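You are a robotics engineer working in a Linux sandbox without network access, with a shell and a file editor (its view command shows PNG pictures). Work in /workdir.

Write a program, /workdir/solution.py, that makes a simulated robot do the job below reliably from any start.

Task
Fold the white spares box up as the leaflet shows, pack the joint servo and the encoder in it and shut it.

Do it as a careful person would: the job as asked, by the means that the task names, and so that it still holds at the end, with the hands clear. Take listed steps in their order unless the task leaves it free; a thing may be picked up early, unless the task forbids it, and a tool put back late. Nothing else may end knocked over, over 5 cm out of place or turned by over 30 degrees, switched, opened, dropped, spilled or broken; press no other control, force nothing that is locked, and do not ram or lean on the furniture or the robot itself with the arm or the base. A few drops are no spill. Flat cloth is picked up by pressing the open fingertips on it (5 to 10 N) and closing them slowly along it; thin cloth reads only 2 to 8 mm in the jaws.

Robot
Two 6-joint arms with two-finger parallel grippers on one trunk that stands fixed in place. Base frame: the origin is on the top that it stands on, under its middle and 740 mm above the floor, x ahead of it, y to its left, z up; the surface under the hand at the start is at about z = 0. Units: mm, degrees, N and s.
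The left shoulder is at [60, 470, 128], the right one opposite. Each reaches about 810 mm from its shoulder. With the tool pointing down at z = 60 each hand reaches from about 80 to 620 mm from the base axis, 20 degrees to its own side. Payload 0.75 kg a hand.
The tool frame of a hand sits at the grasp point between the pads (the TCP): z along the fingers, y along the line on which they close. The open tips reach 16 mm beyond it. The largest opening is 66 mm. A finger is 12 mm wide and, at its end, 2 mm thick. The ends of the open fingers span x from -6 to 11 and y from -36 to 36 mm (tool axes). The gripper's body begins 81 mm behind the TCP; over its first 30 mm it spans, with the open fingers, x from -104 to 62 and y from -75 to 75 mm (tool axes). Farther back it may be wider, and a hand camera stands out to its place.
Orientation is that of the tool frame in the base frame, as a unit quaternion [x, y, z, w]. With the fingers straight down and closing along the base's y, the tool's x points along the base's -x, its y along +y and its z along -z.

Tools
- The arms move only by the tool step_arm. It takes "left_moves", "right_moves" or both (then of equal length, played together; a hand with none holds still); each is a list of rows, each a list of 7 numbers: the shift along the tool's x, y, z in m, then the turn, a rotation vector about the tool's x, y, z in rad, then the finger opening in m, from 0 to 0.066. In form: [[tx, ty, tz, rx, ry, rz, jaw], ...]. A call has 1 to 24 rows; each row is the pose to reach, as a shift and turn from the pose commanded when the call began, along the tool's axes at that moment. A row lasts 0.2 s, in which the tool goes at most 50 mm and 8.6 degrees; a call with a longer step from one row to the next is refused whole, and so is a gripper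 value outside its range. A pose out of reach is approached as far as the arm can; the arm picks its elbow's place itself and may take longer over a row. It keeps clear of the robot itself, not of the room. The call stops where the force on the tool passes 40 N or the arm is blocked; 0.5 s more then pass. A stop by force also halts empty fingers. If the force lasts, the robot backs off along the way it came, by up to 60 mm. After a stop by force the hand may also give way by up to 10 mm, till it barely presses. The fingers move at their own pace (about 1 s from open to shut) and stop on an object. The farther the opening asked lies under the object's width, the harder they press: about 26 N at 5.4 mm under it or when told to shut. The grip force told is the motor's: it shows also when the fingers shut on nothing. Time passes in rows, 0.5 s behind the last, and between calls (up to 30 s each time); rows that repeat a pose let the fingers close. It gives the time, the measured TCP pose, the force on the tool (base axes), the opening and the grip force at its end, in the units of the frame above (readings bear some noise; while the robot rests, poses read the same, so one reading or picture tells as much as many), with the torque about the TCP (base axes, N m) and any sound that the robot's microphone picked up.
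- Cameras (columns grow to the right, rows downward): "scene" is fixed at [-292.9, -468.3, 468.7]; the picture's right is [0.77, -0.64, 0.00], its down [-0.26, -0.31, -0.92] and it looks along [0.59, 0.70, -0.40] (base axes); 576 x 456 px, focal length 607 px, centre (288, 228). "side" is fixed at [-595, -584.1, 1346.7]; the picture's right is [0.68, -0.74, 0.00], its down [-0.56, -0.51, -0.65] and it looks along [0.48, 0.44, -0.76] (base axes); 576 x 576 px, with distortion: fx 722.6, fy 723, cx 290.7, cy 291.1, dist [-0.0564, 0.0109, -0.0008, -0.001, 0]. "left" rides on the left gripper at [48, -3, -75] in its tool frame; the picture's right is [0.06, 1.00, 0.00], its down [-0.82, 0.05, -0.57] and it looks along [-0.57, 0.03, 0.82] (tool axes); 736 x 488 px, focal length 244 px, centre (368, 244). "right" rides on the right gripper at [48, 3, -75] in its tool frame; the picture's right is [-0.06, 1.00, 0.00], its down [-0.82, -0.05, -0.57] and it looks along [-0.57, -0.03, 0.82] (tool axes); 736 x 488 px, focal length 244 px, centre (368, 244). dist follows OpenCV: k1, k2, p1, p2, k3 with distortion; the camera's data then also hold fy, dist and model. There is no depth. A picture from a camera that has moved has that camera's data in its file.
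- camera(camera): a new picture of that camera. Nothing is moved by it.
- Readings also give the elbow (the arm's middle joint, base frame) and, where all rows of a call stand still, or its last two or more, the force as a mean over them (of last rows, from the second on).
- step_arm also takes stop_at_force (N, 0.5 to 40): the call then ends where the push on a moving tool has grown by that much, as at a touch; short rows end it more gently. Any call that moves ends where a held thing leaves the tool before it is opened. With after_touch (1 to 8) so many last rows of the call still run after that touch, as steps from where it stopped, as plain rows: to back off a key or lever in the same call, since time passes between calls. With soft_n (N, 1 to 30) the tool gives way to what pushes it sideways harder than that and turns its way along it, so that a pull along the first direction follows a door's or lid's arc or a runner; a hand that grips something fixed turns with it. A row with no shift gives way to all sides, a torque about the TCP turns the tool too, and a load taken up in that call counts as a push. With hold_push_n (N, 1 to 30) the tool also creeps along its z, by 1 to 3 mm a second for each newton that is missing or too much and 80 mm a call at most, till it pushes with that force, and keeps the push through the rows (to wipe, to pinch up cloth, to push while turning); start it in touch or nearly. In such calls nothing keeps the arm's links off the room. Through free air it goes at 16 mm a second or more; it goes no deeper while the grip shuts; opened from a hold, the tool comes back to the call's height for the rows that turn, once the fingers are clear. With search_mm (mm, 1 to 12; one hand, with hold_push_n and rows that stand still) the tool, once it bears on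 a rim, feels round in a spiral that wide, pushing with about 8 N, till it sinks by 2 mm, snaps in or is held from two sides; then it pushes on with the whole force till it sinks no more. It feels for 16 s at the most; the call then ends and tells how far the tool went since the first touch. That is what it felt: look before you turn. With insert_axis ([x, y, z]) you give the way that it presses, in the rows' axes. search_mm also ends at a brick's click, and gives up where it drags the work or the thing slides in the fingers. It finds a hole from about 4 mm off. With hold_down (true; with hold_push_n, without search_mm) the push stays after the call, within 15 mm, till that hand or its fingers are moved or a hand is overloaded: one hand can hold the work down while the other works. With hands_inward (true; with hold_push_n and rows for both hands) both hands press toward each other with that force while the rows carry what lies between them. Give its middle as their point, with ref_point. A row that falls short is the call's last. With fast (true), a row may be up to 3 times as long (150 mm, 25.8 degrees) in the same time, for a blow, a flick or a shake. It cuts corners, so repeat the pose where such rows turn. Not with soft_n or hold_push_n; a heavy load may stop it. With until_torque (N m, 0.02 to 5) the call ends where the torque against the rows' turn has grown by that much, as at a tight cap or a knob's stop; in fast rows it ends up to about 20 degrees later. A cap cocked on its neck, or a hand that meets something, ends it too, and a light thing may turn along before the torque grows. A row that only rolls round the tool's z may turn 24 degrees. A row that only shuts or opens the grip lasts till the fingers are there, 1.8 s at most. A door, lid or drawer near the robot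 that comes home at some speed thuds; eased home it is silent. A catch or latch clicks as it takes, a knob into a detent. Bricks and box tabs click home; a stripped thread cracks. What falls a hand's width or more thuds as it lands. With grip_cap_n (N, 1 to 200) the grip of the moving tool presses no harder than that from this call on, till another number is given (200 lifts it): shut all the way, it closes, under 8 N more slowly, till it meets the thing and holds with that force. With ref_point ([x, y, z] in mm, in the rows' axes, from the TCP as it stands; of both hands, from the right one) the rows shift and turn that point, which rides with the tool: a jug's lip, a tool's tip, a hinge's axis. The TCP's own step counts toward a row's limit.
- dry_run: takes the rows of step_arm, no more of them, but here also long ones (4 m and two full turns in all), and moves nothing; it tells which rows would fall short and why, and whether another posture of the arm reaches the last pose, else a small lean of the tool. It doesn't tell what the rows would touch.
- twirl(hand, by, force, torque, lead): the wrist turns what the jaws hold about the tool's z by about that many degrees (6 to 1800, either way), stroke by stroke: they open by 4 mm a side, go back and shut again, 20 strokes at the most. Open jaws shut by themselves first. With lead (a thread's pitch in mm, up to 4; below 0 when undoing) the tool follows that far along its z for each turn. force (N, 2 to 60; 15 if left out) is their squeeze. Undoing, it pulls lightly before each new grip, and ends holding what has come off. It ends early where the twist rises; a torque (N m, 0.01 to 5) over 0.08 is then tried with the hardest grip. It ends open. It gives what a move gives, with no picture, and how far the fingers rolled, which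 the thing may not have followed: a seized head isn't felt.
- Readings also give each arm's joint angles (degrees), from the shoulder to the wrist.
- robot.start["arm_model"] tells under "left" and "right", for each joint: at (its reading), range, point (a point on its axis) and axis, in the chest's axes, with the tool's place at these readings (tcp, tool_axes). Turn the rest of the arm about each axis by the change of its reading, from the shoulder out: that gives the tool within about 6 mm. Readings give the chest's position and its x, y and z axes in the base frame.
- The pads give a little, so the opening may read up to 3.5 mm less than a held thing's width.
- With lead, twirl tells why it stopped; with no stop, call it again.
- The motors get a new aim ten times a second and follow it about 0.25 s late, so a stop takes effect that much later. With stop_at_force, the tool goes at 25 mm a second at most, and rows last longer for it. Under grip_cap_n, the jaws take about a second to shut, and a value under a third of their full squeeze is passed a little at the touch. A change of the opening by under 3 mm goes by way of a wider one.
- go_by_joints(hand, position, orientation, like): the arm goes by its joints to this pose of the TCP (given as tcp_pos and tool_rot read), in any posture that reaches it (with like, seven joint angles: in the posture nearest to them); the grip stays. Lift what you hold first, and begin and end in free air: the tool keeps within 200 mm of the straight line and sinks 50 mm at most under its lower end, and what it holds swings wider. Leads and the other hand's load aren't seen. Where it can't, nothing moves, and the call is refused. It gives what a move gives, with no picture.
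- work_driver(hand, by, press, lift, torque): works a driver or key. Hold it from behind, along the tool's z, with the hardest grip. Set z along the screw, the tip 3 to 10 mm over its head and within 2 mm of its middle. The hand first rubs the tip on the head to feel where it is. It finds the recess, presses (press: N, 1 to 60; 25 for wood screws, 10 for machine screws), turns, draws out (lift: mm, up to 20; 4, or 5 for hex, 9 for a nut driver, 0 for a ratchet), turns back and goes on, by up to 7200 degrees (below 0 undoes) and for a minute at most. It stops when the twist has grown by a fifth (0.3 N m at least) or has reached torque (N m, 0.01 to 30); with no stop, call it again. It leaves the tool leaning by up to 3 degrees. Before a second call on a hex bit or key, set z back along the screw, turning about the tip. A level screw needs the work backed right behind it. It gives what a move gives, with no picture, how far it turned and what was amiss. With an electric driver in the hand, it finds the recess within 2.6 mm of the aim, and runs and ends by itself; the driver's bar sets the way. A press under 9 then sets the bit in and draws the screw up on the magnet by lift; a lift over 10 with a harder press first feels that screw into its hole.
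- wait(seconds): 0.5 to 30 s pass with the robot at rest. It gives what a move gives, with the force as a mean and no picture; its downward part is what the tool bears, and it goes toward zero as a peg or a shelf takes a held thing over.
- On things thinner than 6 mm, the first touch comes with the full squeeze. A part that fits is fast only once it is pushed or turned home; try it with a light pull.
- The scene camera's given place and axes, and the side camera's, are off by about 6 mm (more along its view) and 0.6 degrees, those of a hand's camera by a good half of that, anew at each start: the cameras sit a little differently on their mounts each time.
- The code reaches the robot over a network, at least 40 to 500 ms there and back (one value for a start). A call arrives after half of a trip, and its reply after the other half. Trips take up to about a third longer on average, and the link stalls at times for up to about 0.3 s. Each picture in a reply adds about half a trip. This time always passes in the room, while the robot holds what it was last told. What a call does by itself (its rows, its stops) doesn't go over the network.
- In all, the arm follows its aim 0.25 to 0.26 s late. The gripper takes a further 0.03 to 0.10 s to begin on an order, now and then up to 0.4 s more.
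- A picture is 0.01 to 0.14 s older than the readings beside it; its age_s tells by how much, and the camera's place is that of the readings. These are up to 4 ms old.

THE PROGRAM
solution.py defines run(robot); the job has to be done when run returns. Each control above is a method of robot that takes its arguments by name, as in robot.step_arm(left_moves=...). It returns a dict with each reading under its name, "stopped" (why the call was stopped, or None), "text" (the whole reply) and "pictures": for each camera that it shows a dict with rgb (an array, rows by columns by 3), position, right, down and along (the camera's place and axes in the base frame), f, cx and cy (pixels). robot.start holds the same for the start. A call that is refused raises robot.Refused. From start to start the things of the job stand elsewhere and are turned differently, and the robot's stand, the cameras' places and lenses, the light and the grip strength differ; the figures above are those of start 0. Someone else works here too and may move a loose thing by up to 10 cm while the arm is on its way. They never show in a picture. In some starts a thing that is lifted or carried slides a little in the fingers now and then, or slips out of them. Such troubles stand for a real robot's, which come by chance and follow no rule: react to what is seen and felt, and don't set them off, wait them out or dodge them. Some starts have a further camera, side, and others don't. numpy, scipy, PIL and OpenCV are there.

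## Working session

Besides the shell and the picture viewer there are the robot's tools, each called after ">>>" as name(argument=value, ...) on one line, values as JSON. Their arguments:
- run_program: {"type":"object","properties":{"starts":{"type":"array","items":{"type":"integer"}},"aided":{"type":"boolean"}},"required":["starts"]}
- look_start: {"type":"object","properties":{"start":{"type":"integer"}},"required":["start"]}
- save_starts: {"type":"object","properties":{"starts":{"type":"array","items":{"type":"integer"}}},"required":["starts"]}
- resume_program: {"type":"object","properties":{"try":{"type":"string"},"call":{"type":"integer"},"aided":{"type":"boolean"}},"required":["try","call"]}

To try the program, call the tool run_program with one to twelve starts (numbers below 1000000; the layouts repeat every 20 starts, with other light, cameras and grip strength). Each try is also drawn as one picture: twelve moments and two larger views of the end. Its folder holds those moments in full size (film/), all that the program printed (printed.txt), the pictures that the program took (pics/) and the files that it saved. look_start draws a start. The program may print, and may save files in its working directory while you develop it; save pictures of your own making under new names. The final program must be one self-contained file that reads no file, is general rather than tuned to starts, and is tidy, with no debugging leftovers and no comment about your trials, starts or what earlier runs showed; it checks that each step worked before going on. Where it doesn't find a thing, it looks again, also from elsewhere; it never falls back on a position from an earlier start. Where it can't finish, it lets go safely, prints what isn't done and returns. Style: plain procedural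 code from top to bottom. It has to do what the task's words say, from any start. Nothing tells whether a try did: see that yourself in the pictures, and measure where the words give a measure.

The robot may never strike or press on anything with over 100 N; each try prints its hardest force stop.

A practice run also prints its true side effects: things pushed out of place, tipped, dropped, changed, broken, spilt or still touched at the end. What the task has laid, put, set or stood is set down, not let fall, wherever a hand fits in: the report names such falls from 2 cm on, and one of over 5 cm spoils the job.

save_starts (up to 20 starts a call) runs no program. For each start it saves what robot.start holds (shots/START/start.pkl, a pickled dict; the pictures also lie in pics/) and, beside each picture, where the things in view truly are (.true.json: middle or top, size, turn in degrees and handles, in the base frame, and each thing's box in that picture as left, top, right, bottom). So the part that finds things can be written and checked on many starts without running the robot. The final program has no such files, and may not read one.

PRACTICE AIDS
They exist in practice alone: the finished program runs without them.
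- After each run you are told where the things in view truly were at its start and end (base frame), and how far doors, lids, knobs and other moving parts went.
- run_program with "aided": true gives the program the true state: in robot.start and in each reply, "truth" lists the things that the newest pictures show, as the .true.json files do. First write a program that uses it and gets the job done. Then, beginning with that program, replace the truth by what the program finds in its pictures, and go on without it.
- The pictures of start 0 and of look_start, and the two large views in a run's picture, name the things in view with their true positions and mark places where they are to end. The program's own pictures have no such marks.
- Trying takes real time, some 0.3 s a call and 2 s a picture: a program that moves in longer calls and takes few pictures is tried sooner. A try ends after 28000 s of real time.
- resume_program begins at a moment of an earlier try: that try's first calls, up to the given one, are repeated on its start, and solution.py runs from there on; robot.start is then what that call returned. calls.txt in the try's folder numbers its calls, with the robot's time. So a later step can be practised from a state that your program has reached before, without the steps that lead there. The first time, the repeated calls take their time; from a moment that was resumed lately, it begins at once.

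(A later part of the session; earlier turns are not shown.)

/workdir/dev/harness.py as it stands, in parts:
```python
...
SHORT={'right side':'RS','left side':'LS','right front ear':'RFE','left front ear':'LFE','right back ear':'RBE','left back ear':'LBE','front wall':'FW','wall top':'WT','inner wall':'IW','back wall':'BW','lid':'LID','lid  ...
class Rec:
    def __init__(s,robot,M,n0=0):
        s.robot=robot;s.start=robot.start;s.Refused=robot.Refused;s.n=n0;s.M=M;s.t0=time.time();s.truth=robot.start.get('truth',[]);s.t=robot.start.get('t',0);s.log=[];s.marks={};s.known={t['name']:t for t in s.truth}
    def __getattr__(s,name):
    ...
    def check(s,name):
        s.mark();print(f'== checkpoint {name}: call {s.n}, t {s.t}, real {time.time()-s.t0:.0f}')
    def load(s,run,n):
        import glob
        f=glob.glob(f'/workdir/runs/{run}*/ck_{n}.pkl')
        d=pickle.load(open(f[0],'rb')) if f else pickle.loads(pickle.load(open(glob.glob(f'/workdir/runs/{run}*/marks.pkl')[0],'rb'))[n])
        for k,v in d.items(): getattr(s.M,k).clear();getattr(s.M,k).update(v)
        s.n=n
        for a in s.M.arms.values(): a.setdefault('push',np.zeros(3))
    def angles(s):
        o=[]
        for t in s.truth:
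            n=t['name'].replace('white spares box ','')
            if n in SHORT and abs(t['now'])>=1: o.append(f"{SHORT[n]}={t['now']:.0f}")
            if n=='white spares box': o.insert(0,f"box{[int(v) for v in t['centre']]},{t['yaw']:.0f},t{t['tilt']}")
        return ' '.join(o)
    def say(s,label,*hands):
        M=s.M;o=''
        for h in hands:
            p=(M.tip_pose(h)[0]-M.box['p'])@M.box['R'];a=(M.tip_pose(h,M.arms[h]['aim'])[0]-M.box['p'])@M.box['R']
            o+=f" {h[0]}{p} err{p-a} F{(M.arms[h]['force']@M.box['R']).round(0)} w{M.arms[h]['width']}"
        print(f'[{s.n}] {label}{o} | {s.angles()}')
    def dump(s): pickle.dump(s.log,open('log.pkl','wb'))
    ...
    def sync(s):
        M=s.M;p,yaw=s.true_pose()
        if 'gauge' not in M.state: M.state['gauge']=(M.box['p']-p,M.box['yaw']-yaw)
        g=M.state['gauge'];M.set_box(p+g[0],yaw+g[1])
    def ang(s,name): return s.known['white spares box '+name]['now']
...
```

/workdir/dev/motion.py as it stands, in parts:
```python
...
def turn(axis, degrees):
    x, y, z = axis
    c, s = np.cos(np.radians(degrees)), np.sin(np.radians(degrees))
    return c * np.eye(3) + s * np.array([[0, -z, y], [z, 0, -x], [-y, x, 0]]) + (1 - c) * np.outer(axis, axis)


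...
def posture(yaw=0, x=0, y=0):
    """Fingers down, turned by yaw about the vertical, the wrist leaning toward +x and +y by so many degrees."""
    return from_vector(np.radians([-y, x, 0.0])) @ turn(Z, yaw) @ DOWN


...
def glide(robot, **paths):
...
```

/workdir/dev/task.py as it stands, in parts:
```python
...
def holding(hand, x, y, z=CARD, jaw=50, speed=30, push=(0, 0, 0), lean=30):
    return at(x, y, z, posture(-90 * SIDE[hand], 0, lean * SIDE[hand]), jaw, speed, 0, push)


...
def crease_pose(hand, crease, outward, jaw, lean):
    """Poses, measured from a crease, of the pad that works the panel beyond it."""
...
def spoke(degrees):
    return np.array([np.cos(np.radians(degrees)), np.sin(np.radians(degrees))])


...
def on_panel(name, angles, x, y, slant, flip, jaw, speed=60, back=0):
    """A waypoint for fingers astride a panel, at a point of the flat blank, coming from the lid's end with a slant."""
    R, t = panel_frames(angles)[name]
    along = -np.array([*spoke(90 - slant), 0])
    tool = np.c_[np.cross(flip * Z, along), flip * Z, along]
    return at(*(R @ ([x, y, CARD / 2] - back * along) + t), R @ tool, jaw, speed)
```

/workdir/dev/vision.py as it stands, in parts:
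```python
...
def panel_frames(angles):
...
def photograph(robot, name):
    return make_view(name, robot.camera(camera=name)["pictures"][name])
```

>>> resume_program(try="048_start11", call=135, aided=true)

```text
start 11: the program ran to its end; ended at 389 s after 16 calls; force stops 0; side effects: spares box roll is still touched; picture: runs/051_start11/film.png
truly, at the start (base frame, mm): white spares box middle [225.0, 24.0, 2.0], turned 18.0 degrees; joint servo middle [158.0, -214.0, 10.0], turned -31.0 degrees; white spares box inside top [225.0, 25.0, 3.0], turned 18.0 degrees; encoder middle [461.0, -129.0, 10.0], turned -26.0 degrees; white spares box right side middle [322.0, 55.0, 2.0], turned to -0.0 degrees (shut 90.0, open 0.0); white spares box right front ear middle [354.0, -48.0, 2.0], turned to -0.0 degrees (shut 90.0, open 0.0); white spares box right back ear middle [289.0, 155.0, 2.0], turned to 0.0 degrees (shut 90.0, open 0.0); white spares box front wall middle [258.0, -77.0, 2.0], turned to -0.0 degrees (shut 90.0, open 0.0); white spares box wall top middle [266.0, -104.0, 2.0], turned to -0.0 degrees (shut 90.0, open 0.0); white spares box back wall middle [193.0, 125.0, 2.0], turned to -0.0 degrees (shut 90.0, open 0.0); white spares box inner wall middle [275.0, -130.0, 2.0], turned to 0.0 degrees (shut 90.0, open 0.0); leaflet middle [607.0, 26.0, 133.0], turned -90.0 degrees; red patch lead middle [317.0, -291.0, 3.0]; white spares box left side middle [129.0, -7.0, 2.0], turned to -0.0 degrees (shut 90.0, open 0.0); white spares box right lid wing middle [248.0, 252.0, 2.0], turned to 0.0 degrees (shut 90.0, open 0.0); white spares box left front ear middle [162.0, -109.0, 2.0], turned to -0.0 degrees (shut 90.0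, open 0.0)
truly, at the end (base frame, mm): white spares box middle [209.0, 41.0, 2.0], turned 7.0 degrees; joint servo middle [158.0, -214.0, 10.0], turned -31.0 degrees; encoder middle [461.0, -129.0, 10.0], turned -26.0 degrees; white spares box inner wall middle [217.0, -33.0, 26.0], turned to 84.1 degrees (shut 90.0, open 0.0); white spares box front wall middle [218.0, -40.0, 26.0], turned to 89.5 degrees (shut 90.0, open 0.0); white spares box wall top middle [218.0, -37.0, 50.0], turned to 95.0 degrees (shut 90.0, open 0.0); white spares box left front ear middle [171.0, -42.0, 26.0], turned to 89.6 degrees (shut 90.0, open 0.0); white spares box right side middle [285.0, 49.0, 26.0], turned to 90.5 degrees (shut 90.0, open 0.0); white spares box left side middle [133.0, 32.0, 26.0], turned to 90.9 degrees (shut 90.0, open 0.0); white spares box right back ear middle [248.0, 129.0, 26.0], turned to 80.5 degrees (shut 90.0, open 0.0); white spares box left back ear middle [151.0, 117.0, 26.0], turned to 80.7 degrees (shut 90.0, open 0.0); white spares box back wall middle [197.0, 146.0, 2.0], turned to -0.3 degrees (shut 90.0, open 0.0); white spares box lid middle [185.0, 247.0, 2.0], turned to 0.2 degrees (shut 90.0, open 0.0); white spares box right lid wing middle [275.0, 260.0, 2.0], turned to 0.5 degrees (shut 90.0, open 0.0); white spares box lid flap middle [174.0, 342.0, 2.0], turned to 0.9 degrees (shut 90.0, open 0.0); white spares box left lid wing middle [95.0, 240.0, 2.0], turned to 0.2 degrees (shut 90.0, open 0.0)
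truly, parts that move: white spares box right side turns from 90 (shut) to 0 (open) degrees: -0 at the start, -0 to 90.5 on the way, 90.5 at the end; white spares box right front ear turns from 90 (shut) to 0 (open) degrees: -0 at the start, -0 to -0 on the way, -0 at the end; white spares box right back ear turns from 90 (shut) to 0 (open) degrees: 0 at the start, 0 to 80.5 on the way, 80.5 at the end; white spares box front wall turns from 90 (shut) to 0 (open) degrees: -0 at the start, -0 to 89.5 on the way, 89.5 at the end; white spares box wall top turns from 90 (shut) to 0 (open) degrees: -0 at the start, -0 to 95 on the way, 95 at the end; white spares box back wall turns from 90 (shut) to 0 (open) degrees: -0 at the start, -1.9 to 8.9 on the way, -0.3 at the end; white spares box inner wall turns from 90 (shut) to 0 (open) degrees: 0 at the start, 0 to 86.4 on the way, 84.1 at the end; white spares box left side turns from 90 (shut) to 0 (open) degrees: -0 at the start, -0 to 91 on the way, 90.9 at the end
[137] hold r[ -0.2 -42.3   9. ] err[-0.2 -0.3  3. ] F[-1. -1. 20.] w59.6 l[ 34.5 308.5  15.4] err[-0.5 -1.  -0.4] F[ 3. -2. -1.] w39.9 | box[209, 43, 3],7,t1 IW=84 FW=90 WT=95 LFE=90 RS=90 LS=91 RBE=80 LBE=81 BW=-1
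[139] pull l[ 36.2 300.3   1.6] err[ 1.2 -1.3 -0.1] F[0. 9. 0.] w42.0 | box[209, 42, 3],7,t1 IW=84 FW=90 WT=95 LFE=90 RS=90 LS=91 RBE=80 LBE=81
[140] 4 l[ 37.  298.9  18.6] err[ 2.  -2.1 -0. ] F[ 2.  3. -3.] w41.9 | box[209, 41, 2],7,t0 IW=84 FW=90 WT=95 LFE=90 RS=90 LS=91 LID=3 RBE=80 LBE=81 BW=2
[141] 10 l[ 37.  295.9  43.3] err[ 2.  -2.  -0.3] F[-0.  4. -3.] w41.2 | box[209, 41, 2],7,t0 IW=84 FW=90 WT=95 LFE=90 RS=90 LS=91 LID=7 RBE=80 LBE=81 BW=4
[142] 20 l[ 36.9 284.2  84.5] err[ 1.9 -2.8  0.2] F[ 1.  5. -1.] w41.2 | box[209, 41, 2],7,t0 IW=84 FW=90 WT=95 FL=2 LFE=90 RS=90 LS=91 LID=13 RBE=80 LBE=81 BW=9
[143] 32 l[ 35.  261.1 130. ] err[-0.  -3.8  0.4] F[-3.  1. -3.] w40.0 | box[209, 41, 2],7,t0 IW=84 FW=90 WT=95 LFE=90 RS=90 LS=91 RBE=80 LBE=81
[144] 45 l[ 34.1 223.  161.3] err[-0.9  0.2 -1.3] F[-2.  5. -4.] w40.0 | box[209, 41, 2],7,t0 IW=84 FW=90 WT=95 LFE=90 RS=90 LS=91 RBE=80 LBE=81
[145] 60 l[ 35.3 163.  175.2] err[ 0.3  0.3 -0.6] F[-1.  2. -3.] w40.0 | box[209, 41, 2],7,t0 IW=84 FW=90 WT=95 LFE=90 RS=90 LS=91 RBE=80 LBE=81
[146] 75 l[ 34.7 107.4 178.2] err[-0.3 -0.6 -0.5] F[ 2. -3.  1.] w40.0 | box[209, 41, 2],7,t0 IW=84 FW=90 WT=95 LFE=90 RS=90 LS=91 RBE=80 LBE=81
[147] 88 l[ 35.2  66.1 176.5] err[ 0.2 -0.3 -1.1] F[-0.  2. -3.] w40.0 | box[209, 41, 2],7,t0 IW=84 FW=90 WT=95 LFE=90 RS=90 LS=91 RBE=80 LBE=81
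[148] 96 l[ 35.6  42.5 176. ] err[ 0.6  0.5 -0.8] F[-2.  4. -3.] w40.0 | box[209, 41, 2],7,t0 IW=84 FW=90 WT=95 LFE=90 RS=90 LS=91 RBE=80 LBE=81
[150] rest l[ 35.9 229.4 219.2] err[ 0.9 -0.2 -0.3] F[ 1.  1. -2.] w40.0 r[ -0.8 -43.3   8.4] err[-0.8 -1.3  2.4] F[ 1.  1. 21.] w59.8 | box[209, 41, 2],7,t0 IW=84 FW=90 WT=95 LFE=90 RS=90 LS=91 RBE=80 LBE=81
```

```bash
cd /workdir
cat > solution.py <<'E'
import sys; sys.path.insert(0,'/workdir/dev')
import task as M
from task import *
from harness import Rec
def run(robot):
    robot=Rec(robot,M); robot.load('048',135); robot.sync()
    hinge=np.array([0,80.1,1.5])
    def T(a,y,z,push=0,lift=0,speed=50):
        Q=turn(X,-a)
        return at(*(hinge+Q@([0,y,z]-hinge)),posture(0,0,-30),0,speed,0,Q@[0,push,lift])
    L=lambda z,speed=30,push=(0,0,0),y=116:holding('left',0,y,z,60,speed,push,35)
    glide(robot,left=[L(90,150),L(16,100),L(6),L(6,push=(0,-3,-18))],right=[T(0,-110,80,speed=150),T(0,-95,30,speed=100)])
    glide(robot,right=[T(0,-87,30,speed=25),T(0,-87,30,7)]);robot.say('push','left','right')
    for a in (8,20,32,44):
        glide(robot,right=[T(a-6,-87,30,7,1),T(a,-87,30,7,1)]);robot.say(str(a),'right')
    robot.wait(seconds=2)
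    glide(robot,right=[T(a,-87,30,4) for a in (36,28,20)]+[T(20,-105,30)]);robot.say('rest','right','left')
    glide(robot,left=[L(6),L(16),L(60,60,y=125),L(130,100,y=135)]);robot.say('free','left');robot.sync()
    photograph(robot,'scene')
    c,u,width=np.array([0,80.1]),(0,1),241.4
    H=lambda z,speed=30,push=(0,0,0),y=-22:holding('right',0,y,z,60,speed,push,22)
    rest=robot.ang('back wall')
    pose=crease_pose('left',c+[20,0],u,40,-8)
    glide(robot,left=[pose(200,170,speed=200),pose(width+5,150,speed=200)],right=[H(110,150,y=-100),H(90,150)])
    glide(robot,right=[H(16,100),H(6),H(6,push=(0,0,-18))],left=[pose(width*spoke(rest)[0]+15,width*spoke(rest)[1]-30,speed=120)]);robot.say('hold','right','left')
    for a,r,lean in ((rest,228,-8),(32,222,-8),(45,215,-5),(60,200,0),(75,180,0),(88,175,-8),(96,175,-8)):
        pose=crease_pose('left',c+[20,0],u,40,lean)
        glide(robot,left=[pose(*(r*spoke(a)-[0,max(0,45-a)]),speed=60)]);robot.say(str(a),'left')
    robot.wait(seconds=4)
    glide(robot,left=[pose(*(r*spoke(a)),speed=80) for a,r in ((80,185),(62,215),(50,235),(52,275))]);robot.say('rest','left','right')
    photograph(robot,'scene')
    robot.dump()
E
```

```text
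(no output)
```

>>> resume_program(try="048_start11", call=135, aided=true)

```text
start 11: the program ran to its end; ended at 409 s after 23 calls; force stops 0; side effects: spares box is still touched; picture: runs/052_start11/film.png
truly, at the start (base frame, mm): white spares box middle [225.0, 24.0, 2.0], turned 18.0 degrees; joint servo middle [158.0, -214.0, 10.0], turned -31.0 degrees; white spares box inside top [225.0, 25.0, 3.0], turned 18.0 degrees; encoder middle [461.0, -129.0, 10.0], turned -26.0 degrees; white spares box right side middle [322.0, 55.0, 2.0], turned to -0.0 degrees (shut 90.0, open 0.0); white spares box right front ear middle [354.0, -48.0, 2.0], turned to -0.0 degrees (shut 90.0, open 0.0); white spares box right back ear middle [289.0, 155.0, 2.0], turned to 0.0 degrees (shut 90.0, open 0.0); white spares box front wall middle [258.0, -77.0, 2.0], turned to -0.0 degrees (shut 90.0, open 0.0); white spares box wall top middle [266.0, -104.0, 2.0], turned to -0.0 degrees (shut 90.0, open 0.0); white spares box back wall middle [193.0, 125.0, 2.0], turned to -0.0 degrees (shut 90.0, open 0.0); white spares box inner wall middle [275.0, -130.0, 2.0], turned to 0.0 degrees (shut 90.0, open 0.0); leaflet middle [607.0, 26.0, 133.0], turned -90.0 degrees; red patch lead middle [317.0, -291.0, 3.0]; white spares box left side middle [129.0, -7.0, 2.0], turned to -0.0 degrees (shut 90.0, open 0.0); white spares box right lid wing middle [248.0, 252.0, 2.0], turned to 0.0 degrees (shut 90.0, open 0.0); white spares box left front ear middle [162.0, -109.0, 2.0], turned to -0.0 degrees (shut 90.0, open 0.0)
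truly, at the end (base frame, mm): white spares box middle [211.0, 39.0, 2.0], turned 7.0 degrees; joint servo middle [158.0, -214.0, 10.0], turned -31.0 degrees; white spares box inside top [210.0, 41.0, 3.0], turned 7.0 degrees; encoder middle [461.0, -129.0, 10.0], turned -26.0 degrees; white spares box inner wall middle [220.0, -35.0, 27.0], turned to 93.6 degrees (shut 90.0, open 0.0); white spares box front wall middle [221.0, -42.0, 26.0], turned to 89.4 degrees (shut 90.0, open 0.0); white spares box wall top middle [220.0, -39.0, 51.0], turned to 85.5 degrees (shut 90.0, open 0.0); white spares box left front ear middle [173.0, -45.0, 27.0], turned to 89.7 degrees (shut 90.0, open 0.0); white spares box right side middle [287.0, 48.0, 26.0], turned to 88.9 degrees (shut 90.0, open 0.0); white spares box left side middle [134.0, 30.0, 26.0], turned to 88.9 degrees (shut 90.0, open 0.0); white spares box right back ear middle [250.0, 126.0, 26.0], turned to 83.3 degrees (shut 90.0, open 0.0); white spares box left back ear middle [152.0, 114.0, 26.0], turned to 83.3 degrees (shut 90.0, open 0.0); white spares box back wall middle [198.0, 141.0, 14.0], turned to 31.0 degrees (shut 90.0, open 0.0); white spares box lid flap middle [177.0, 312.0, 111.0], turned to 1.0 degrees (shut 90.0, open 0.0); white spares box lid middle [188.0, 228.0, 64.0], turned to -2.1 degrees (shut 90.0, open 0.0); white spares box right lid wing middle [278.0, 242.0, 66.0], turned to 0.5 degrees (shut 90.0, open 0.0)
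truly, parts that move: white spares box right side turns from 90 (shut) to 0 (open) degrees: -0 at the start, -0 to 90.5 on the way, 88.9 at the end; white spares box right front ear turns from 90 (shut) to 0 (open) degrees: -0 at the start, -0 to -0 on the way, -0 at the end; white spares box right back ear turns from 90 (shut) to 0 (open) degrees: 0 at the start, 0 to 88.6 on the way, 83.3 at the end; white spares box front wall turns from 90 (shut) to 0 (open) degrees: -0 at the start, -0 to 90.5 on the way, 89.4 at the end; white spares box wall top turns from 90 (shut) to 0 (open) degrees: -0 at the start, -0 to 92.8 on the way, 85.5 at the end; white spares box back wall turns from 90 (shut) to 0 (open) degrees: -0 at the start, -0.1 to 77.6 on the way, 31 at the end; white spares box inner wall turns from 90 (shut) to 0 (open) degrees: 0 at the start, 0 to 93.6 on the way, 93.6 at the end; white spares box left side turns from 90 (shut) to 0 (open) degrees: -0 at the start, -0 to 91 on the way, 88.9 at the end
] w0.0 | box[209, 44, 14],7,t9 WT=93 FW=90 IW=86 BW=9 LFE=90 RBE=80 LBE=81 RS=90 LS=91
[140] 20 r[  1.1 -63.9  85.6] err[1.1 3.2 0.2] F[ 0. -4. -2.] w0.0 | box[209, 48, 30],7,t20 FW=90 WT=93 IW=86 BW=20 LFE=90 RBE=81 LBE=81 RS=89 LS=90
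[141] 32 r[  0.6 -44.4 114.1] err[ 0.6  2.1 -0.1] F[-1. -6. -0.] w0.0 | box[208, 55, 46],7,t32 FW=90 WT=86 IW=94 BW=30 RBE=82 LFE=90 LBE=82 LID=3 RS=89 LS=89
[142] 44 r[  0.1 -18.3 136. ] err[ 0.1  2.  -2.1] F[-1. -4. -0.] w0.0 | box[207, 66, 58],7,t44 FW=90 IW=94 BW=44 WT=86 RBE=85 LFE=90 LBE=85 RS=89 LS=89
[144] rest r[  1.1 -84.5  90.7] err[ 1.1 -0.4 -0.8] F[ 1.  1. -1.] w0.0 l[  0.8 115.9   5.7] err[ 0.8 -0.1 -0.3] F[-0.  4. 17.] w59.5 | box[209, 46, 22],7,t15 BW=15 WT=86 FW=89 IW=94 RBE=80 LBE=80 LFE=90 RS=89 LS=89
[145] free l[ -0.1 134.3 129. ] err[-0.1 -0.7 -1. ] F[-1. -1. -2.] w59.5 | box[210, 43, 2],7,t0 WT=86 FW=89 IW=94 LFE=90 RS=89 RBE=80 BW=15 LBE=80 LS=89
[148] hold r[ -0.8 -22.9   5.1] err[-0.8 -0.9 -0.9] F[ 0.  2. 16.] w60.7 l[ 19.5 308.1  33.9] err[-0.5 -0.5 -0.9] F[ 2. -2. -2.] w39.5 | box[209, 43, 2],7,t0 IW=94 FW=89 WT=86 LFE=90 RS=89 LS=89 LID=-2 RBE=80 LBE=80 BW=11
[149] 14.9 l[ 17.6 291.4  26.3] err[-2.4 10.8 -5. ] F[-2. 20.  2.] w43.9 | box[210, 40, 1],7,t0 FL=6 IW=94 FW=89 WT=86 LFE=90 RS=89 LS=89 LID=-21 RBE=81 LBE=81 BW=24
[150] 32 l[ 20.1 251.1 105.7] err[ 0.1  2.6 -1.7] F[-2.  9. -2.] w41.4 | box[211, 39, 1],7,t0 FL=-5 IW=94 FW=89 WT=86 LFE=90 RS=89 LS=89 LID=-52 BW=73 RBE=88 LBE=88
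[151] 45 l[ 20.1 211.6 153. ] err[ 0.1 -0.6 -0.8] F[ 0. -1. -0.] w40.6 | box[211, 39, 2],7,t0 IW=94 FW=89 WT=86 LFE=90 RS=89 LS=89 LID=-10 RBE=87 LBE=87 BW=56
[152] 60 l[ 20.4 160.3 171. ] err[ 0.4  0.2 -2.2] F[-1.  2. -2.] w40.5 | box[211, 39, 2],7,t0 IW=94 FW=89 WT=86 LFE=90 RS=89 LS=89 LID=1 RBE=87 LBE=87 BW=63
[153] 75 l[ 20.7 106.8 173. ] err[ 0.7  0.2 -0.9] F[ 1.  0. -1.] w40.5 | box[211, 39, 2],7,t0 FL=1 IW=94 FW=89 WT=86 LFE=90 LID=18 RS=89 LS=89 RBE=87 LBE=87 BW=62
[154] 88 l[ 19.9  66.8 176.1] err[-0.1  0.4 -1.6] F[-2.  1. -2.] w40.5 | box[211, 39, 2],7,t0 FL=1 IW=94 FW=89 WT=86 LFE=90 LID=21 RS=89 LS=89 BW=72 RBE=88 LBE=88
[155] 96 l[ 20.2  42.8 176.2] err[ 0.2  0.8 -0.7] F[-1.  3. -3.] w40.5 | box[211, 39, 2],7,t0 FL=1 IW=94 FW=89 WT=86 LFE=90 LID=24 RS=89 LS=89 BW=78 RBE=89 LBE=89
[157] rest l[ 20.4 229.5 218.6] err[ 0.4 -0.1 -0.9] F[ 0.  1. -1.] w40.5 r[ -0.1 -26.8   5.3] err[-0.1 -4.8 -0.7] F[ 1. -2. 20.] w60.8 | box[211, 39, 2],7,t0 IW=94 FW=89 WT=86 LFE=90 RS=89 LS=89 RBE=83 LBE=83 BW=31 FL=1 LID=-2
```

```bash
cd /workdir
cat > solution.py <<'E'
import sys; sys.path.insert(0,'/workdir/dev')
import task as M
from task import *
from harness import Rec
def run(robot):
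    robot=Rec(robot,M); robot.load('052',145); robot.sync()
    H=lambda z,speed=30,push=(0,0,0),y=-22:holding('right',0,y,z,60,speed,push,22)
    R=turn(X,-35)@turn(Y,25)@DOWN
    def ramp(a,out=0,speed=70):
        return at(*([10,80.1,0]+np.r_[0,241.4*spoke(a)]+22*R[:,2]+[0,out,0]),R,40,speed,20)
    glide(robot,left=[ramp(40,30,200),ramp(24,25,200)],right=[H(130,150,y=-100),H(90,150)])
    glide(robot,right=[H(16,100),H(6),H(6,push=(0,0,-18))],left=[ramp(10,14),ramp(10,0,30)]);robot.say('hold','right','left')
    for a in (20,35,50,65,80,100):
        glide(robot,left=[ramp(a-5),ramp(a)]);robot.say(str(a),'left')
    robot.wait(seconds=4)
    glide(robot,left=[ramp(a,0,120) for a in (85,70,55,42)]+[ramp(50,60)]);robot.say('rest','left','right')
    robot.sync()
    for sx,name in ((1,'right lid wing'),(-1,'left lid wing')):
        def W(bw,w,jaw,back=0,speed=80):
            return on_panel(name,{'back wall':bw,name:w},100*sx,248,23*sx,-sx,jaw,speed,back)
        def C(bw,back):
            return W(bw,0,66,back)[:1]+W(68,0,66,0,120)[1:]
        rest=robot.ang('back wall')
        glide(robot,left=[C(rest+5,110),C(rest,50),C(rest,0),C(68,0)]);robot.say('astride','left')
        glide(robot,grip_cap_n=200,left=[W(68,0,0)]*5);robot.say('grip','left')
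        for bw,w in ((68,25),(66,60),(64,100),(64,135),(66,150),(66,162)):
            glide(robot,left=[W(bw,w-12,0),W(bw,w,0)]);robot.say(str(w),'left')
        robot.wait(seconds=4)
        glide(robot,left=[W(bw,w,0) for bw,w in ((64,140),(60,118),(56,95))]+[W(56,95,30)]*2+[W(56,95,30,90)]);robot.say('rest','left','right')
    photograph(robot,'scene')
    robot.dump()
E
```

```text
(no output)
```

>>> resume_program(try="052_start11", call=145, aided=true)

```text
start 11: the program crashed; ended at 442 s after 21 calls; force stops 0; side effects: spares box is still touched; picture: runs/053_start11/film.png
truly, at the start (base frame, mm): white spares box middle [225.0, 24.0, 2.0], turned 18.0 degrees; joint servo middle [158.0, -214.0, 10.0], turned -31.0 degrees; white spares box inside top [225.0, 25.0, 3.0], turned 18.0 degrees; encoder middle [461.0, -129.0, 10.0], turned -26.0 degrees; white spares box right side middle [322.0, 55.0, 2.0], turned to -0.0 degrees (shut 90.0, open 0.0); white spares box right front ear middle [354.0, -48.0, 2.0], turned to -0.0 degrees (shut 90.0, open 0.0); white spares box right back ear middle [289.0, 155.0, 2.0], turned to 0.0 degrees (shut 90.0, open 0.0); white spares box front wall middle [258.0, -77.0, 2.0], turned to -0.0 degrees (shut 90.0, open 0.0); white spares box wall top middle [266.0, -104.0, 2.0], turned to -0.0 degrees (shut 90.0, open 0.0); white spares box back wall middle [193.0, 125.0, 2.0], turned to -0.0 degrees (shut 90.0, open 0.0); white spares box inner wall middle [275.0, -130.0, 2.0], turned to 0.0 degrees (shut 90.0, open 0.0); leaflet middle [607.0, 26.0, 133.0], turned -90.0 degrees; red patch lead middle [317.0, -291.0, 3.0]; white spares box left side middle [129.0, -7.0, 2.0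], turned to -0.0 degrees (shut 90.0, open 0.0); white spares box right lid wing middle [248.0, 252.0, 2.0], turned to 0.0 degrees (shut 90.0, open 0.0); white spares box left front ear middle [162.0, -109.0, 2.0], turned to -0.0 degrees (shut 90.0, open 0.0)
truly, at the end (base frame, mm): white spares box middle [209.0, 40.0, 2.0], turned 7.0 degrees; joint servo middle [158.0, -214.0, 10.0], turned -31.0 degrees; white spares box inside top [209.0, 42.0, 3.0], turned 7.0 degrees; encoder middle [461.0, -129.0, 10.0], turned -26.0 degrees; white spares box inner wall middle [218.0, -34.0, 27.0], turned to 93.5 degrees (shut 90.0, open 0.0); white spares box front wall middle [219.0, -41.0, 26.0], turned to 89.4 degrees (shut 90.0, open 0.0); white spares box wall top middle [219.0, -38.0, 51.0], turned to 85.6 degrees (shut 90.0, open 0.0); white spares box left front ear middle [172.0, -44.0, 27.0], turned to 89.6 degrees (shut 90.0, open 0.0); white spares box right side middle [285.0, 50.0, 26.0], turned to 89.0 degrees (shut 90.0, open 0.0); white spares box left side middle [133.0, 30.0, 26.0], turned to 89.0 degrees (shut 90.0, open 0.0); white spares box right back ear middle [248.0, 129.0, 26.0], turned to 80.3 degrees (shut 90.0, open 0.0); white spares box left back ear middle [149.0, 116.0, 26.0], turned to 80.4 degrees (shut 90.0, open 0.0); white spares box back wall middle [196.0, 145.0, 6.0], turned to 10.6 degrees (shut 90.0, open 0.0); white spares box lid flap middle [171.0, 339.0, 33.0], turned to 0.0 degrees (shut 90.0, open 0.0); white spares box left lid wing middle [92.0, 236.0, 21.0], turned to 0.2 degrees (shut 90.0, open 0.0); white spares box lid middle [183.0, 244.0, 21.0], turned to -3.1 degrees (shut 90.0, open 0.0)
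truly, parts that move: white spares box right side turns from 90 (shut) to 0 (open) degrees: -0 at the start, -0 to 90.5 on the way, 89 at the end; white spares box right front ear turns from 90 (shut) to 0 (open) degrees: -0 at the start, -0 to -0 on the way, -0 at the end; white spares box right back ear turns from 90 (shut) to 0 (open) degrees: 0 at the start, 0 to 85.4 on the way, 80.3 at the end; white spares box front wall turns from 90 (shut) to 0 (open) degrees: -0 at the start, -0 to 90.5 on the way, 89.4 at the end; white spares box wall top turns from 90 (shut) to 0 (open) degrees: -0 at the start, -0 to 92.8 on the way, 85.6 at the end; white spares box back wall turns from 90 (shut) to 0 (open) degrees: -0 at the start, -0.1 to 43.8 on the way, 10.6 at the end; white spares box inner wall turns from 90 (shut) to 0 (open) degrees: 0 at the start, 0 to 93.5 on the way, 93.5 at the end; white spares box left side turns from 90 (shut) to 0 (open) degrees: -0 at the start, -0 to 91 on the way, 89 at the end
4.  5. -5.] w39.5 | box[210, 41, 2],7,t0 IW=94 FW=89 WT=86 LFE=90 RS=89 LS=89 RBE=80 LBE=80 BW=11 LID=-3
[155] rest l[  0.9 265.8 179.6] err[ 0.2 -1.6 -0.5] F[-1.  0. -2.] w39.5 r[ -0.5 -23.8   5.2] err[-0.5 -1.8 -0.8] F[ 2.  2. 16.] w60.7 | box[209, 41, 2],7,t0 IW=94 FW=89 WT=86 LFE=90 RS=89 LS=89 RBE=80 LBE=80 BW=11 LID=-3
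[156] astride l[ 98.7 142.5 156.7] err[-1.3 -0.5 -0.5] F[-2.  1. -1.] w65.7 | box[209, 41, 2],7,t0 IW=94 FW=89 WT=86 LFE=90 RS=89 LS=89 RBE=80 LBE=80 BW=11 LID=-3
[157] grip l[ 99.2 142.2 157. ] err[-0.8 -0.7 -0.2] F[-1.  0. -2.] w0.1 | box[209, 40, 2],7,t0 IW=94 FW=89 WT=86 LFE=90 RS=89 LS=89 RBE=80 LBE=80 BW=11 LID=-3
[158] 25 l[ 96.9 130.9 160.2] err[-0.4 -1.2 -1.4] F[-2.  2. -3.] w0.1 | box[209, 40, 2],7,t0 IW=94 FW=89 WT=86 LFE=90 RS=89 LS=89 RBE=80 LBE=80 BW=11 LID=-3
[159] 60 l[ 85.5 124.9 166.1] err[-0.5 -1.3  1.4] F[ 4. -4.  3.] w0.1 | box[209, 40, 2],7,t0 IW=94 FW=89 WT=86 LFE=90 RS=89 LS=89 RBE=80 LBE=80 BW=11 LID=-3
[160] 100 l[ 66.7 127.8 164.2] err[-0.4 -1.1 -0.3] F[ 0.  0. -2.] w0.1 | box[209, 40, 2],7,t0 IW=94 FW=89 WT=86 LFE=90 RS=89 LS=89 RBE=80 LBE=80 BW=11 LID=-3
[161] 135 l[ 51.6 133.8 161.7] err[-0.6 -2.1  0.6] F[ 1. -5.  2.] w0.1 | box[209, 40, 2],7,t0 IW=94 FW=89 WT=86 LFE=90 RS=89 LS=89 RBE=80 LBE=80 BW=11 LID=-3
[162] 150 l[ 47.6 134.7 161.4] err[-0.2 -0.9  0.8] F[ 1.  0. -2.] w0.1 | box[209, 40, 2],7,t0 IW=94 FW=89 WT=86 LFE=90 RS=89 LS=89 RBE=80 LBE=80 BW=11 LID=-3
[163] 162 l[ 45.5 139.6 157.5] err[ 0.2 -0.9 -0.9] F[-0. -2.  1.] w0.1 | box[209, 40, 2],7,t0 IW=94 FW=89 WT=86 LFE=90 RS=89 LS=89 RBE=80 LBE=80 BW=11 LID=-3
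[165] rest l[ 66.4 165.9 244.7] err[-0.  -2.3  0.1] F[ 2. -1.  1.] w30.0 r[ -0.2 -22.3   5.2] err[-0.9 -2.4 -0.8] F[ 1.  0. 17.] w60.5 | box[209, 40, 2],7,t0 IW=94 FW=89 WT=86 LFE=90 RS=89 LS=89 RBE=80 LBE=80 BW=11 LID=-3
Traceback (most recent call last):
  File "solution.py", line 24, in run
    glide(robot,left=[C(rest+5,110),C(rest,50),C(rest,0),C(68,0)]);robot.say('astride','left')
    ~~~~~^^^^^^^^^^^^^^^^^^^^^^^^^^^^^^^^^^^^^^^^^^^^^^^^^^^^^^^^^
  File "/workdir/dev/motion.py", line 202, in glide
    raise Trouble(hitches[0])
motion.Trouble: stopped in row 13 (left hand): the arm was blocked (arm near the robot's body); the commanded pose is now the measured one (stopped)
```

```bash
cd /workdir; head -8 runs/053*/printed.txt | cut -c1-220
```

```text
[147] hold r[  0.1 -23.6   5.3] err[ 0.1 -1.6 -0.7] F[ 1.  1. 15.] w60.6 l[  0.8 289.1  36.9] err[ 0.1 -0.9 -0.2] F[ 1. -1. -4.] w39.5 | box[210, 41, 2],7,t0 IW=94 FW=89 WT=86 LFE=90 RS=89 LS=89 LID=-4 RBE=80 LBE=80 BW=8
[148] 20 l[ -0.9 278.3  78.1] err[-1.6 -0.8  0.4] F[ 0. -0. -1.] w39.5 | box[210, 41, 2],7,t0 IW=94 FW=89 WT=86 LFE=90 RS=89 LS=89 LID=-3 RBE=80 LBE=80 BW=11
[149] 35 l[  0.5 249.4 133.8] err[-0.2 -0.7  0.2] F[3. 0. 1.] w39.5 | box[210, 41, 2],7,t0 IW=94 FW=89 WT=86 LFE=90 RS=89 LS=89 RBE=80 LBE=80 BW=11 LID=-3
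[150] 50 l[  0.4 206.  179.8] err[-0.3 -1.4 -0.3] F[ 3.  1. -0.] w39.5 | box[210, 41, 2],7,t0 IW=94 FW=89 WT=86 LFE=90 RS=89 LS=89 RBE=80 LBE=80 BW=11 LID=-3
[151] 65 l[  0.6 153.3 212.4] err[-0.1 -1.  -1.5] F[-1. -1. -2.] w39.5 | box[210, 41, 2],7,t0 IW=94 FW=89 WT=86 LFE=90 RS=89 LS=89 RBE=80 LBE=80 BW=11 LID=-3
[152] 80 l[  0.9  93.5 231.9] err[ 0.2 -0.7 -1. ] F[-2.  2. -4.] w39.5 | box[210, 41, 2],7,t0 IW=94 FW=89 WT=86 LFE=90 RS=89 LS=89 RBE=80 LBE=80 BW=11 LID=-3
[153] 100 l[  0.9  11.6 231.4] err[ 0.2  1.3 -1.5] F[-4.  5. -5.] w39.5 | box[210, 41, 2],7,t0 IW=94 FW=89 WT=86 LFE=90 RS=89 LS=89 RBE=80 LBE=80 BW=11 LID=-3
[155] rest l[  0.9 265.8 179.6] err[ 0.2 -1.6 -0.5] F[-1.  0. -2.] w39.5 r[ -0.5 -23.8   5.2] err[-0.5 -1.8 -0.8] F[ 2.  2. 16.] w60.7 | box[209, 41, 2],7,t0 IW=94 FW=89 WT=86 LFE=90 RS=89 LS=89 RBE=80 LBE=80 BW=11 LID=-
```

View /workdir/runs/053_start11/film.png

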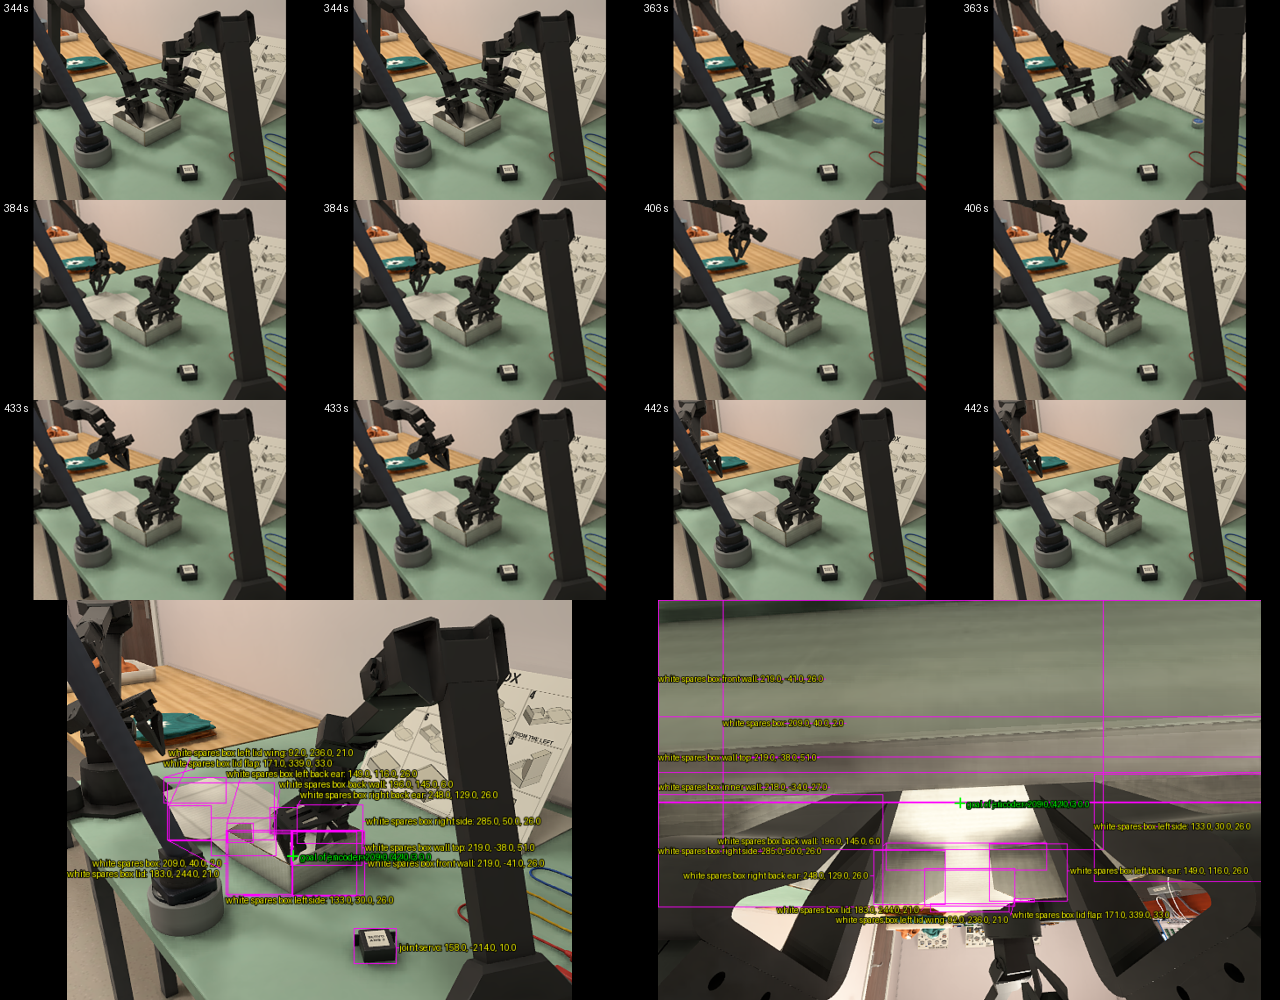

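```bash
cd /workdir; sed -i 's/left=\[ramp(40,30,200),ramp(24,25,200)\]/left=[ramp(40,40,200),ramp(24,45,200)]/; s/left=\[ramp(10,14),ramp(10,0,30)\]/left=[ramp(15,32),ramp(6,26),ramp(6,0,40)]/' solution.py
sed -i 's/        rest=robot.ang(.back wall.)/        rest=robot.ang("back wall");assert rest>30/' solution.py
python - <<'E'
s=open('/workdir/dev/harness.py').read()
s=s.replace("""            if n in SHORT and abs(t['now'])>=1: o.append(f"{SHORT[n]}={t['now']:.0f}")""","""            if n in SHORT and abs(t['now']-s.shown.get(n,0))>=1.5: o.append(f"{SHORT[n]}={t['now']:.0f}");s.shown[n]=t['now']""")
s=s.replace("s.robot=robot;","s.robot=robot;s.shown={};",1)
open('/workdir/dev/harness.py','w').write(s)
E
```

```text
(no output)
```

>>> resume_program(try="052_start11", call=145, aided=true)

```text
start 11: the program ran to its end; ended at 471 s after 32 calls; force stops 0; side effects: spares box is still touched; picture: runs/054_start11/film.png
truly, at the start (base frame, mm): white spares box middle [225.0, 24.0, 2.0], turned 18.0 degrees; joint servo middle [158.0, -214.0, 10.0], turned -31.0 degrees; white spares box inside top [225.0, 25.0, 3.0], turned 18.0 degrees; encoder middle [461.0, -129.0, 10.0], turned -26.0 degrees; white spares box right side middle [322.0, 55.0, 2.0], turned to -0.0 degrees (shut 90.0, open 0.0); white spares box right front ear middle [354.0, -48.0, 2.0], turned to -0.0 degrees (shut 90.0, open 0.0); white spares box right back ear middle [289.0, 155.0, 2.0], turned to 0.0 degrees (shut 90.0, open 0.0); white spares box front wall middle [258.0, -77.0, 2.0], turned to -0.0 degrees (shut 90.0, open 0.0); white spares box wall top middle [266.0, -104.0, 2.0], turned to -0.0 degrees (shut 90.0, open 0.0); white spares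 box back wall middle [193.0, 125.0, 2.0], turned to -0.0 degrees (shut 90.0, open 0.0); white spares box inner wall middle [275.0, -130.0, 2.0], turned to 0.0 degrees (shut 90.0, open 0.0); leaflet middle [607.0, 26.0, 133.0], turned -90.0 degrees; red patch lead middle [317.0, -291.0, 3.0]; white spares box left side middle [129.0, -7.0, 2.0], turned to -0.0 degrees (shut 90.0, open 0.0); white spares box right lid wing middle [248.0, 252.0, 2.0], turned to 0.0 degrees (shut 90.0, open 0.0); white spares box left front ear middle [162.0, -109.0, 2.0], turned to -0.0 degrees (shut 90.0, open 0.0)
truly, at the end (base frame, mm): white spares box middle [209.0, 41.0, 2.0], turned 7.0 degrees; joint servo middle [158.0, -214.0, 10.0], turned -31.0 degrees; white spares box inside top [209.0, 43.0, 3.0], turned 7.0 degrees; encoder middle [461.0, -129.0, 10.0], turned -26.0 degrees; white spares box inner wall middle [218.0, -33.0, 27.0], turned to 93.6 degrees (shut 90.0, open 0.0); white spares box front wall middle [219.0, -40.0, 26.0], turned to 89.4 degrees (shut 90.0, open 0.0); white spares box wall top middle [219.0, -37.0, 51.0], turned to 85.6 degrees (shut 90.0, open 0.0); white spares box right front ear middle [266.0, -31.0, 27.0], turned to 89.6 degrees (shut 90.0, open 0.0); white spares box left front ear middle [171.0, -43.0, 27.0], turned to 89.6 degrees (shut 90.0, open 0.0); white spares box right side middle [286.0, 50.0, 26.0], turned to 89.0 degrees (shut 90.0, open 0.0); white spares box left side middle [133.0, 32.0, 26.0], turned to 89.0 degrees (shut 90.0, open 0.0); white spares box right back ear middle [249.0, 127.0, 26.0], turned to 84.9 degrees (shut 90.0, open 0.0); white spares box left back ear middle [151.0, 115.0, 26.0], turned to 84.9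 degrees (shut 90.0, open 0.0); white spares box back wall middle [198.0, 141.0, 17.0], turned to 39.6 degrees (shut 90.0, open 0.0); white spares box lid flap middle [180.0, 288.0, 147.0], turned to -5.7 degrees (shut 90.0, open 0.0); white spares box left lid wing middle [118.0, 197.0, 100.0], turned to 88.7 degrees (shut 90.0, open 0.0)
truly, parts that move: white spares box right side turns from 90 (shut) to 0 (open) degrees: -0 at the start, -0 to 89 on the way, 89 at the end; white spares box right front ear turns from 90 (shut) to 0 (open) degrees: -0 at the start, -0 to 89.8 on the way, 89.6 at the end; white spares box right back ear turns from 90 (shut) to 0 (open) degrees: 0 at the start, 0 to 90 on the way, 84.9 at the end; white spares box front wall turns from 90 (shut) to 0 (open) degrees: -0 at the start, -0 to 89.4 on the way, 89.4 at the end; white spares box wall top turns from 90 (shut) to 0 (open) degrees: -0 at the start, -0 to 85.6 on the way, 85.6 at the end; white spares box back wall turns from 90 (shut) to 0 (open) degrees: -0 at the start, -0 to 90.5 on the way, 39.6 at the end; white spares box inner wall turns from 90 (shut) to 0 (open) degrees: 0 at the start, 0 to 93.6 on the way, 93.6 at the end; white spares box left side turns from 90 (shut) to 0 (open) degrees: -0 at the start, -0 to 89 on the way, 89 at the end
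 BW=55
[152] 80 l[  1.2  94.  231.8] err[ 0.5 -0.2 -1.1] F[-3.  3. -4.] w39.9 | box[209, 42, 2],7,t0 BW=72 RBE=88 LBE=88
[153] 100 l[  1.7  11.  231. ] err[ 1.   0.6 -1.9] F[-4.  6. -5.] w39.9 | box[209, 42, 2],7,t0 BW=90 RBE=90 LBE=90 LID=17
[155] rest l[  1.3 266.2 179.4] err[ 0.6 -1.3 -0.7] F[-0.  1. -2.] w39.9 r[ -1.6 -23.6   5.2] err[-1.6 -1.6 -0.8] F[ 1.  1. 17.] w60.6 | box[209, 42, 2],7,t0 RBE=85 LBE=85 BW=41 LID=5
[156] astride l[ 99.8 143.5 156.9] err[-0.2  0.5 -0.2] F[-3.  3. -3.] w65.5 | box[209, 42, 2],7,t0 RBE=86 LBE=86 BW=54
[157] grip l[100.  143.4 157.2] err[-0.   0.4 -0. ] F[-1.  1. -0.] w2.3 | box[209, 42, 2],7,t0 BW=63
[158] 25 l[ 97.7 132.2 161. ] err[ 0.3  0.2 -0.6] F[ 1.  0. -1.] w2.3 | box[209, 42, 1],7,t0 RW=23
[159] 60 l[ 86.3 125.3 164.7] err[ 0.3 -0.9 -0. ] F[ 2. -2.  2.] w2.3 | box[209, 42, 2],7,t0 RW=58
[160] 100 l[ 66.5 128.5 164.1] err[-0.7 -0.4 -0.4] F[ 1. -1.  1.] w2.3 | box[209, 42, 2],7,t0 RW=98
[161] 135 l[ 50.7 134.4 161.1] err[-1.5 -1.5  0. ] F[-1. -0.  1.] w2.3 | box[209, 42, 1],7,t0 RW=132
[162] 150 l[ 46.5 134.7 160.4] err[-1.3 -0.9 -0.2] F[ 0. -0. -1.] w2.3 | box[210, 42, 2],7,t0 RW=146 FL=-13
[163] 162 l[ 46.3 142.1 157.7] err[ 0.9  1.6 -0.7] F[-2.  2.  4.] w3.7 | box[210, 42, 1],6,t0 RW=150 FL=-17 LID=-1
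[165] rest l[ 66.2 166.5 244.9] err[-0.3 -1.6  0.4] F[-1.  3. -4.] w29.7 r[ -0.6 -23.4   5.3] err[-1.5 -2.3 -0.7] F[ 2.  3. 18.] w60.8 | box[210, 42, 2],6,t0 LBE=85 RBE=85 BW=40 FL=-4 RW=88
[167] astride l[-101.1  142.7  156.4] err[-1.1 -0.3 -0.8] F[-1.  1. -2.] w66.0 | box[210, 42, 2],6,t0 LBE=87 RBE=87 BW=54
[168] grip l[-101.3  142.7  156.7] err[-1.3 -0.3 -0.5] F[ 1.  1. -0.] w2.2 | box[210, 41, 2],6,t0 BW=64
[169] 25 l[-99.1 131.7 160.5] err[-1.7 -0.3 -1.1] F[-2.  4.  2.] w2.2 | box[210, 41, 1],6,t0 LW=24
[170] 60 l[-87.3 124.9 164.1] err[-1.3 -1.3 -0.6] F[ 0. -1. -3.] w2.2 | box[210, 41, 2],6,t0 LW=59 LID=4
[171] 100 l[-67.2 127.  164. ] err[-0.1 -1.9 -0.5] F[ 1. -2. -1.] w2.0 | box[210, 41, 2],6,t0 LW=99
[172] 135 l[-51.  134.4 161. ] err[ 1.2 -1.5 -0.1] F[ 3. -2. -2.] w2.0 | box[210, 41, 2],6,t0 LW=134
[173] 150 l[-46.6 134.1 160.1] err[ 1.2 -1.5 -0.4] F[ 2. -4.  4.] w2.0 | box[210, 41, 2],6,t0 LW=148 FL=-14
[174] 162 l[-46.1 141.  157.9] err[-0.7  0.5 -0.6] F[1. 0. 0.] w3.8 | box[209, 41, 2],7,t0 LW=150 FL=-16 LID=-2
[176] rest l[-66.9 167.1 244.6] err[-0.5 -1.   0. ] F[-0. -3.  3.] w29.9 r[ -0.7 -23.9   5.3] err[-1.6 -2.8 -0.7] F[ 0.  0. 19.] w60.6 | box[209, 41, 2],7,t0 RBE=85 LBE=85 BW=40 FL=-6 LW=89
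```

```bash
cd /workdir
cat > solution.py <<'E'
import sys; sys.path.insert(0,'/workdir/dev')
import task as M
from task import *
from harness import Rec
def run(robot):
    robot=Rec(robot,M); robot.load('054',176); robot.sync()
    H=lambda z,speed=30,push=(0,0,0),y=-22:holding('right',0,y,z,60,speed,push,22)
    def F(bw,f,jaw,back=0,speed=80):
        return on_panel('lid flap',{'back wall':bw,'lid':3,'lid flap':f},0,297,15,-1,jaw,speed,back)
    def C(bw,back):
        return F(bw,0,66,back)[:1]+F(60,0,66,0,120)[1:]
    glide(robot,left=[C(58,75),C(38,50),C(38,0),C(60,0)]);robot.say('astride','left')
    glide(robot,grip_cap_n=200,left=[F(60,0,0)]*5);robot.say('grip','left')
    for bw,f in ((52,25),(42,55),(36,85)):
        glide(robot,left=[F(bw+4,f-12,0),F(bw,f,0)]);robot.say(str(f),'left')
    glide(robot,left=[F(38,65,0),F(40,45,0)]+[F(40,45,30)]*2+[F(40,45,30,70)]);robot.say('rest','left')
    def S(y,z,speed=60,push=(0,0,0)): return at(0,y,z,posture(0,0,-20),0,speed,0,push)
    glide(robot,right=[H(6),H(16,60),H(90,150),S(-100,90,150),S(-100,40,100),S(-87,35,40)]);robot.say('stop','right');robot.sync()
    robot.check('flap')
    def B(bw,lid,d,lean,side=20,off=3.5,speed=70,push=(0,0,0),jaw=62):
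        R,t=panel_frames({'back wall':bw,'lid':lid})['lid']
        return at(*(R@[0,128.8+d,1.5-off]+t),turn(X,-lean)@turn(Y,side)@DOWN,jaw,speed,-jaw/2,push)
    glide(robot,left=[B(50,0,235,35,speed=150),B(33,0,200,40,off=25,speed=150),B(40,0,135,45,off=28)]);robot.say('behind','left')
    for bw,lid,d,lean,side in ((60,0,130,45,20),(80,0,105,45,10),(90,8,75,42,0),(90,25,62,38,0),(90,42,55,34,0),(90,55,55,30,0),(90,69,55,28,0)):
        glide(robot,left=[B(bw,lid,d,lean,side)]);robot.say(str((bw,lid)),'left','right')
    robot.check('lowered')
    photograph(robot,'scene');photograph(robot,'right')
    glide(robot,right=[S(-115,40),S(-115,56)])
    for y in (-95,-85,-76,-70):
        glide(robot,right=[S(y,56,30,(0,3,0))]);robot.say(str(y),'right','left')
    for lid,f in ((74,3),(80,6)):
        glide(robot,left=[B(90,lid,55,28,0,speed=20,push=(0,-3,-f))]);robot.say(str(lid),'left')
    glide(robot,right=[S(-85,60),S(-110,90)]);robot.say('off','right')
    for lid,f in ((86,8),(90,12),(90,18)):
        glide(robot,left=[B(90,lid,55,22,0,speed=20,push=(0,-3,-f))]);robot.say(str(lid),'left')
    glide(robot,left=[B(90,90,55,22,0,speed=20),B(90,90,50,22,0,off=20,speed=20),B(90,90,30,22,0,off=110)]);robot.say('free','left')
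    robot.wait(seconds=5);robot.say('later')
    photograph(robot,'scene')
    robot.dump()
E
```

```text
(no output)
```

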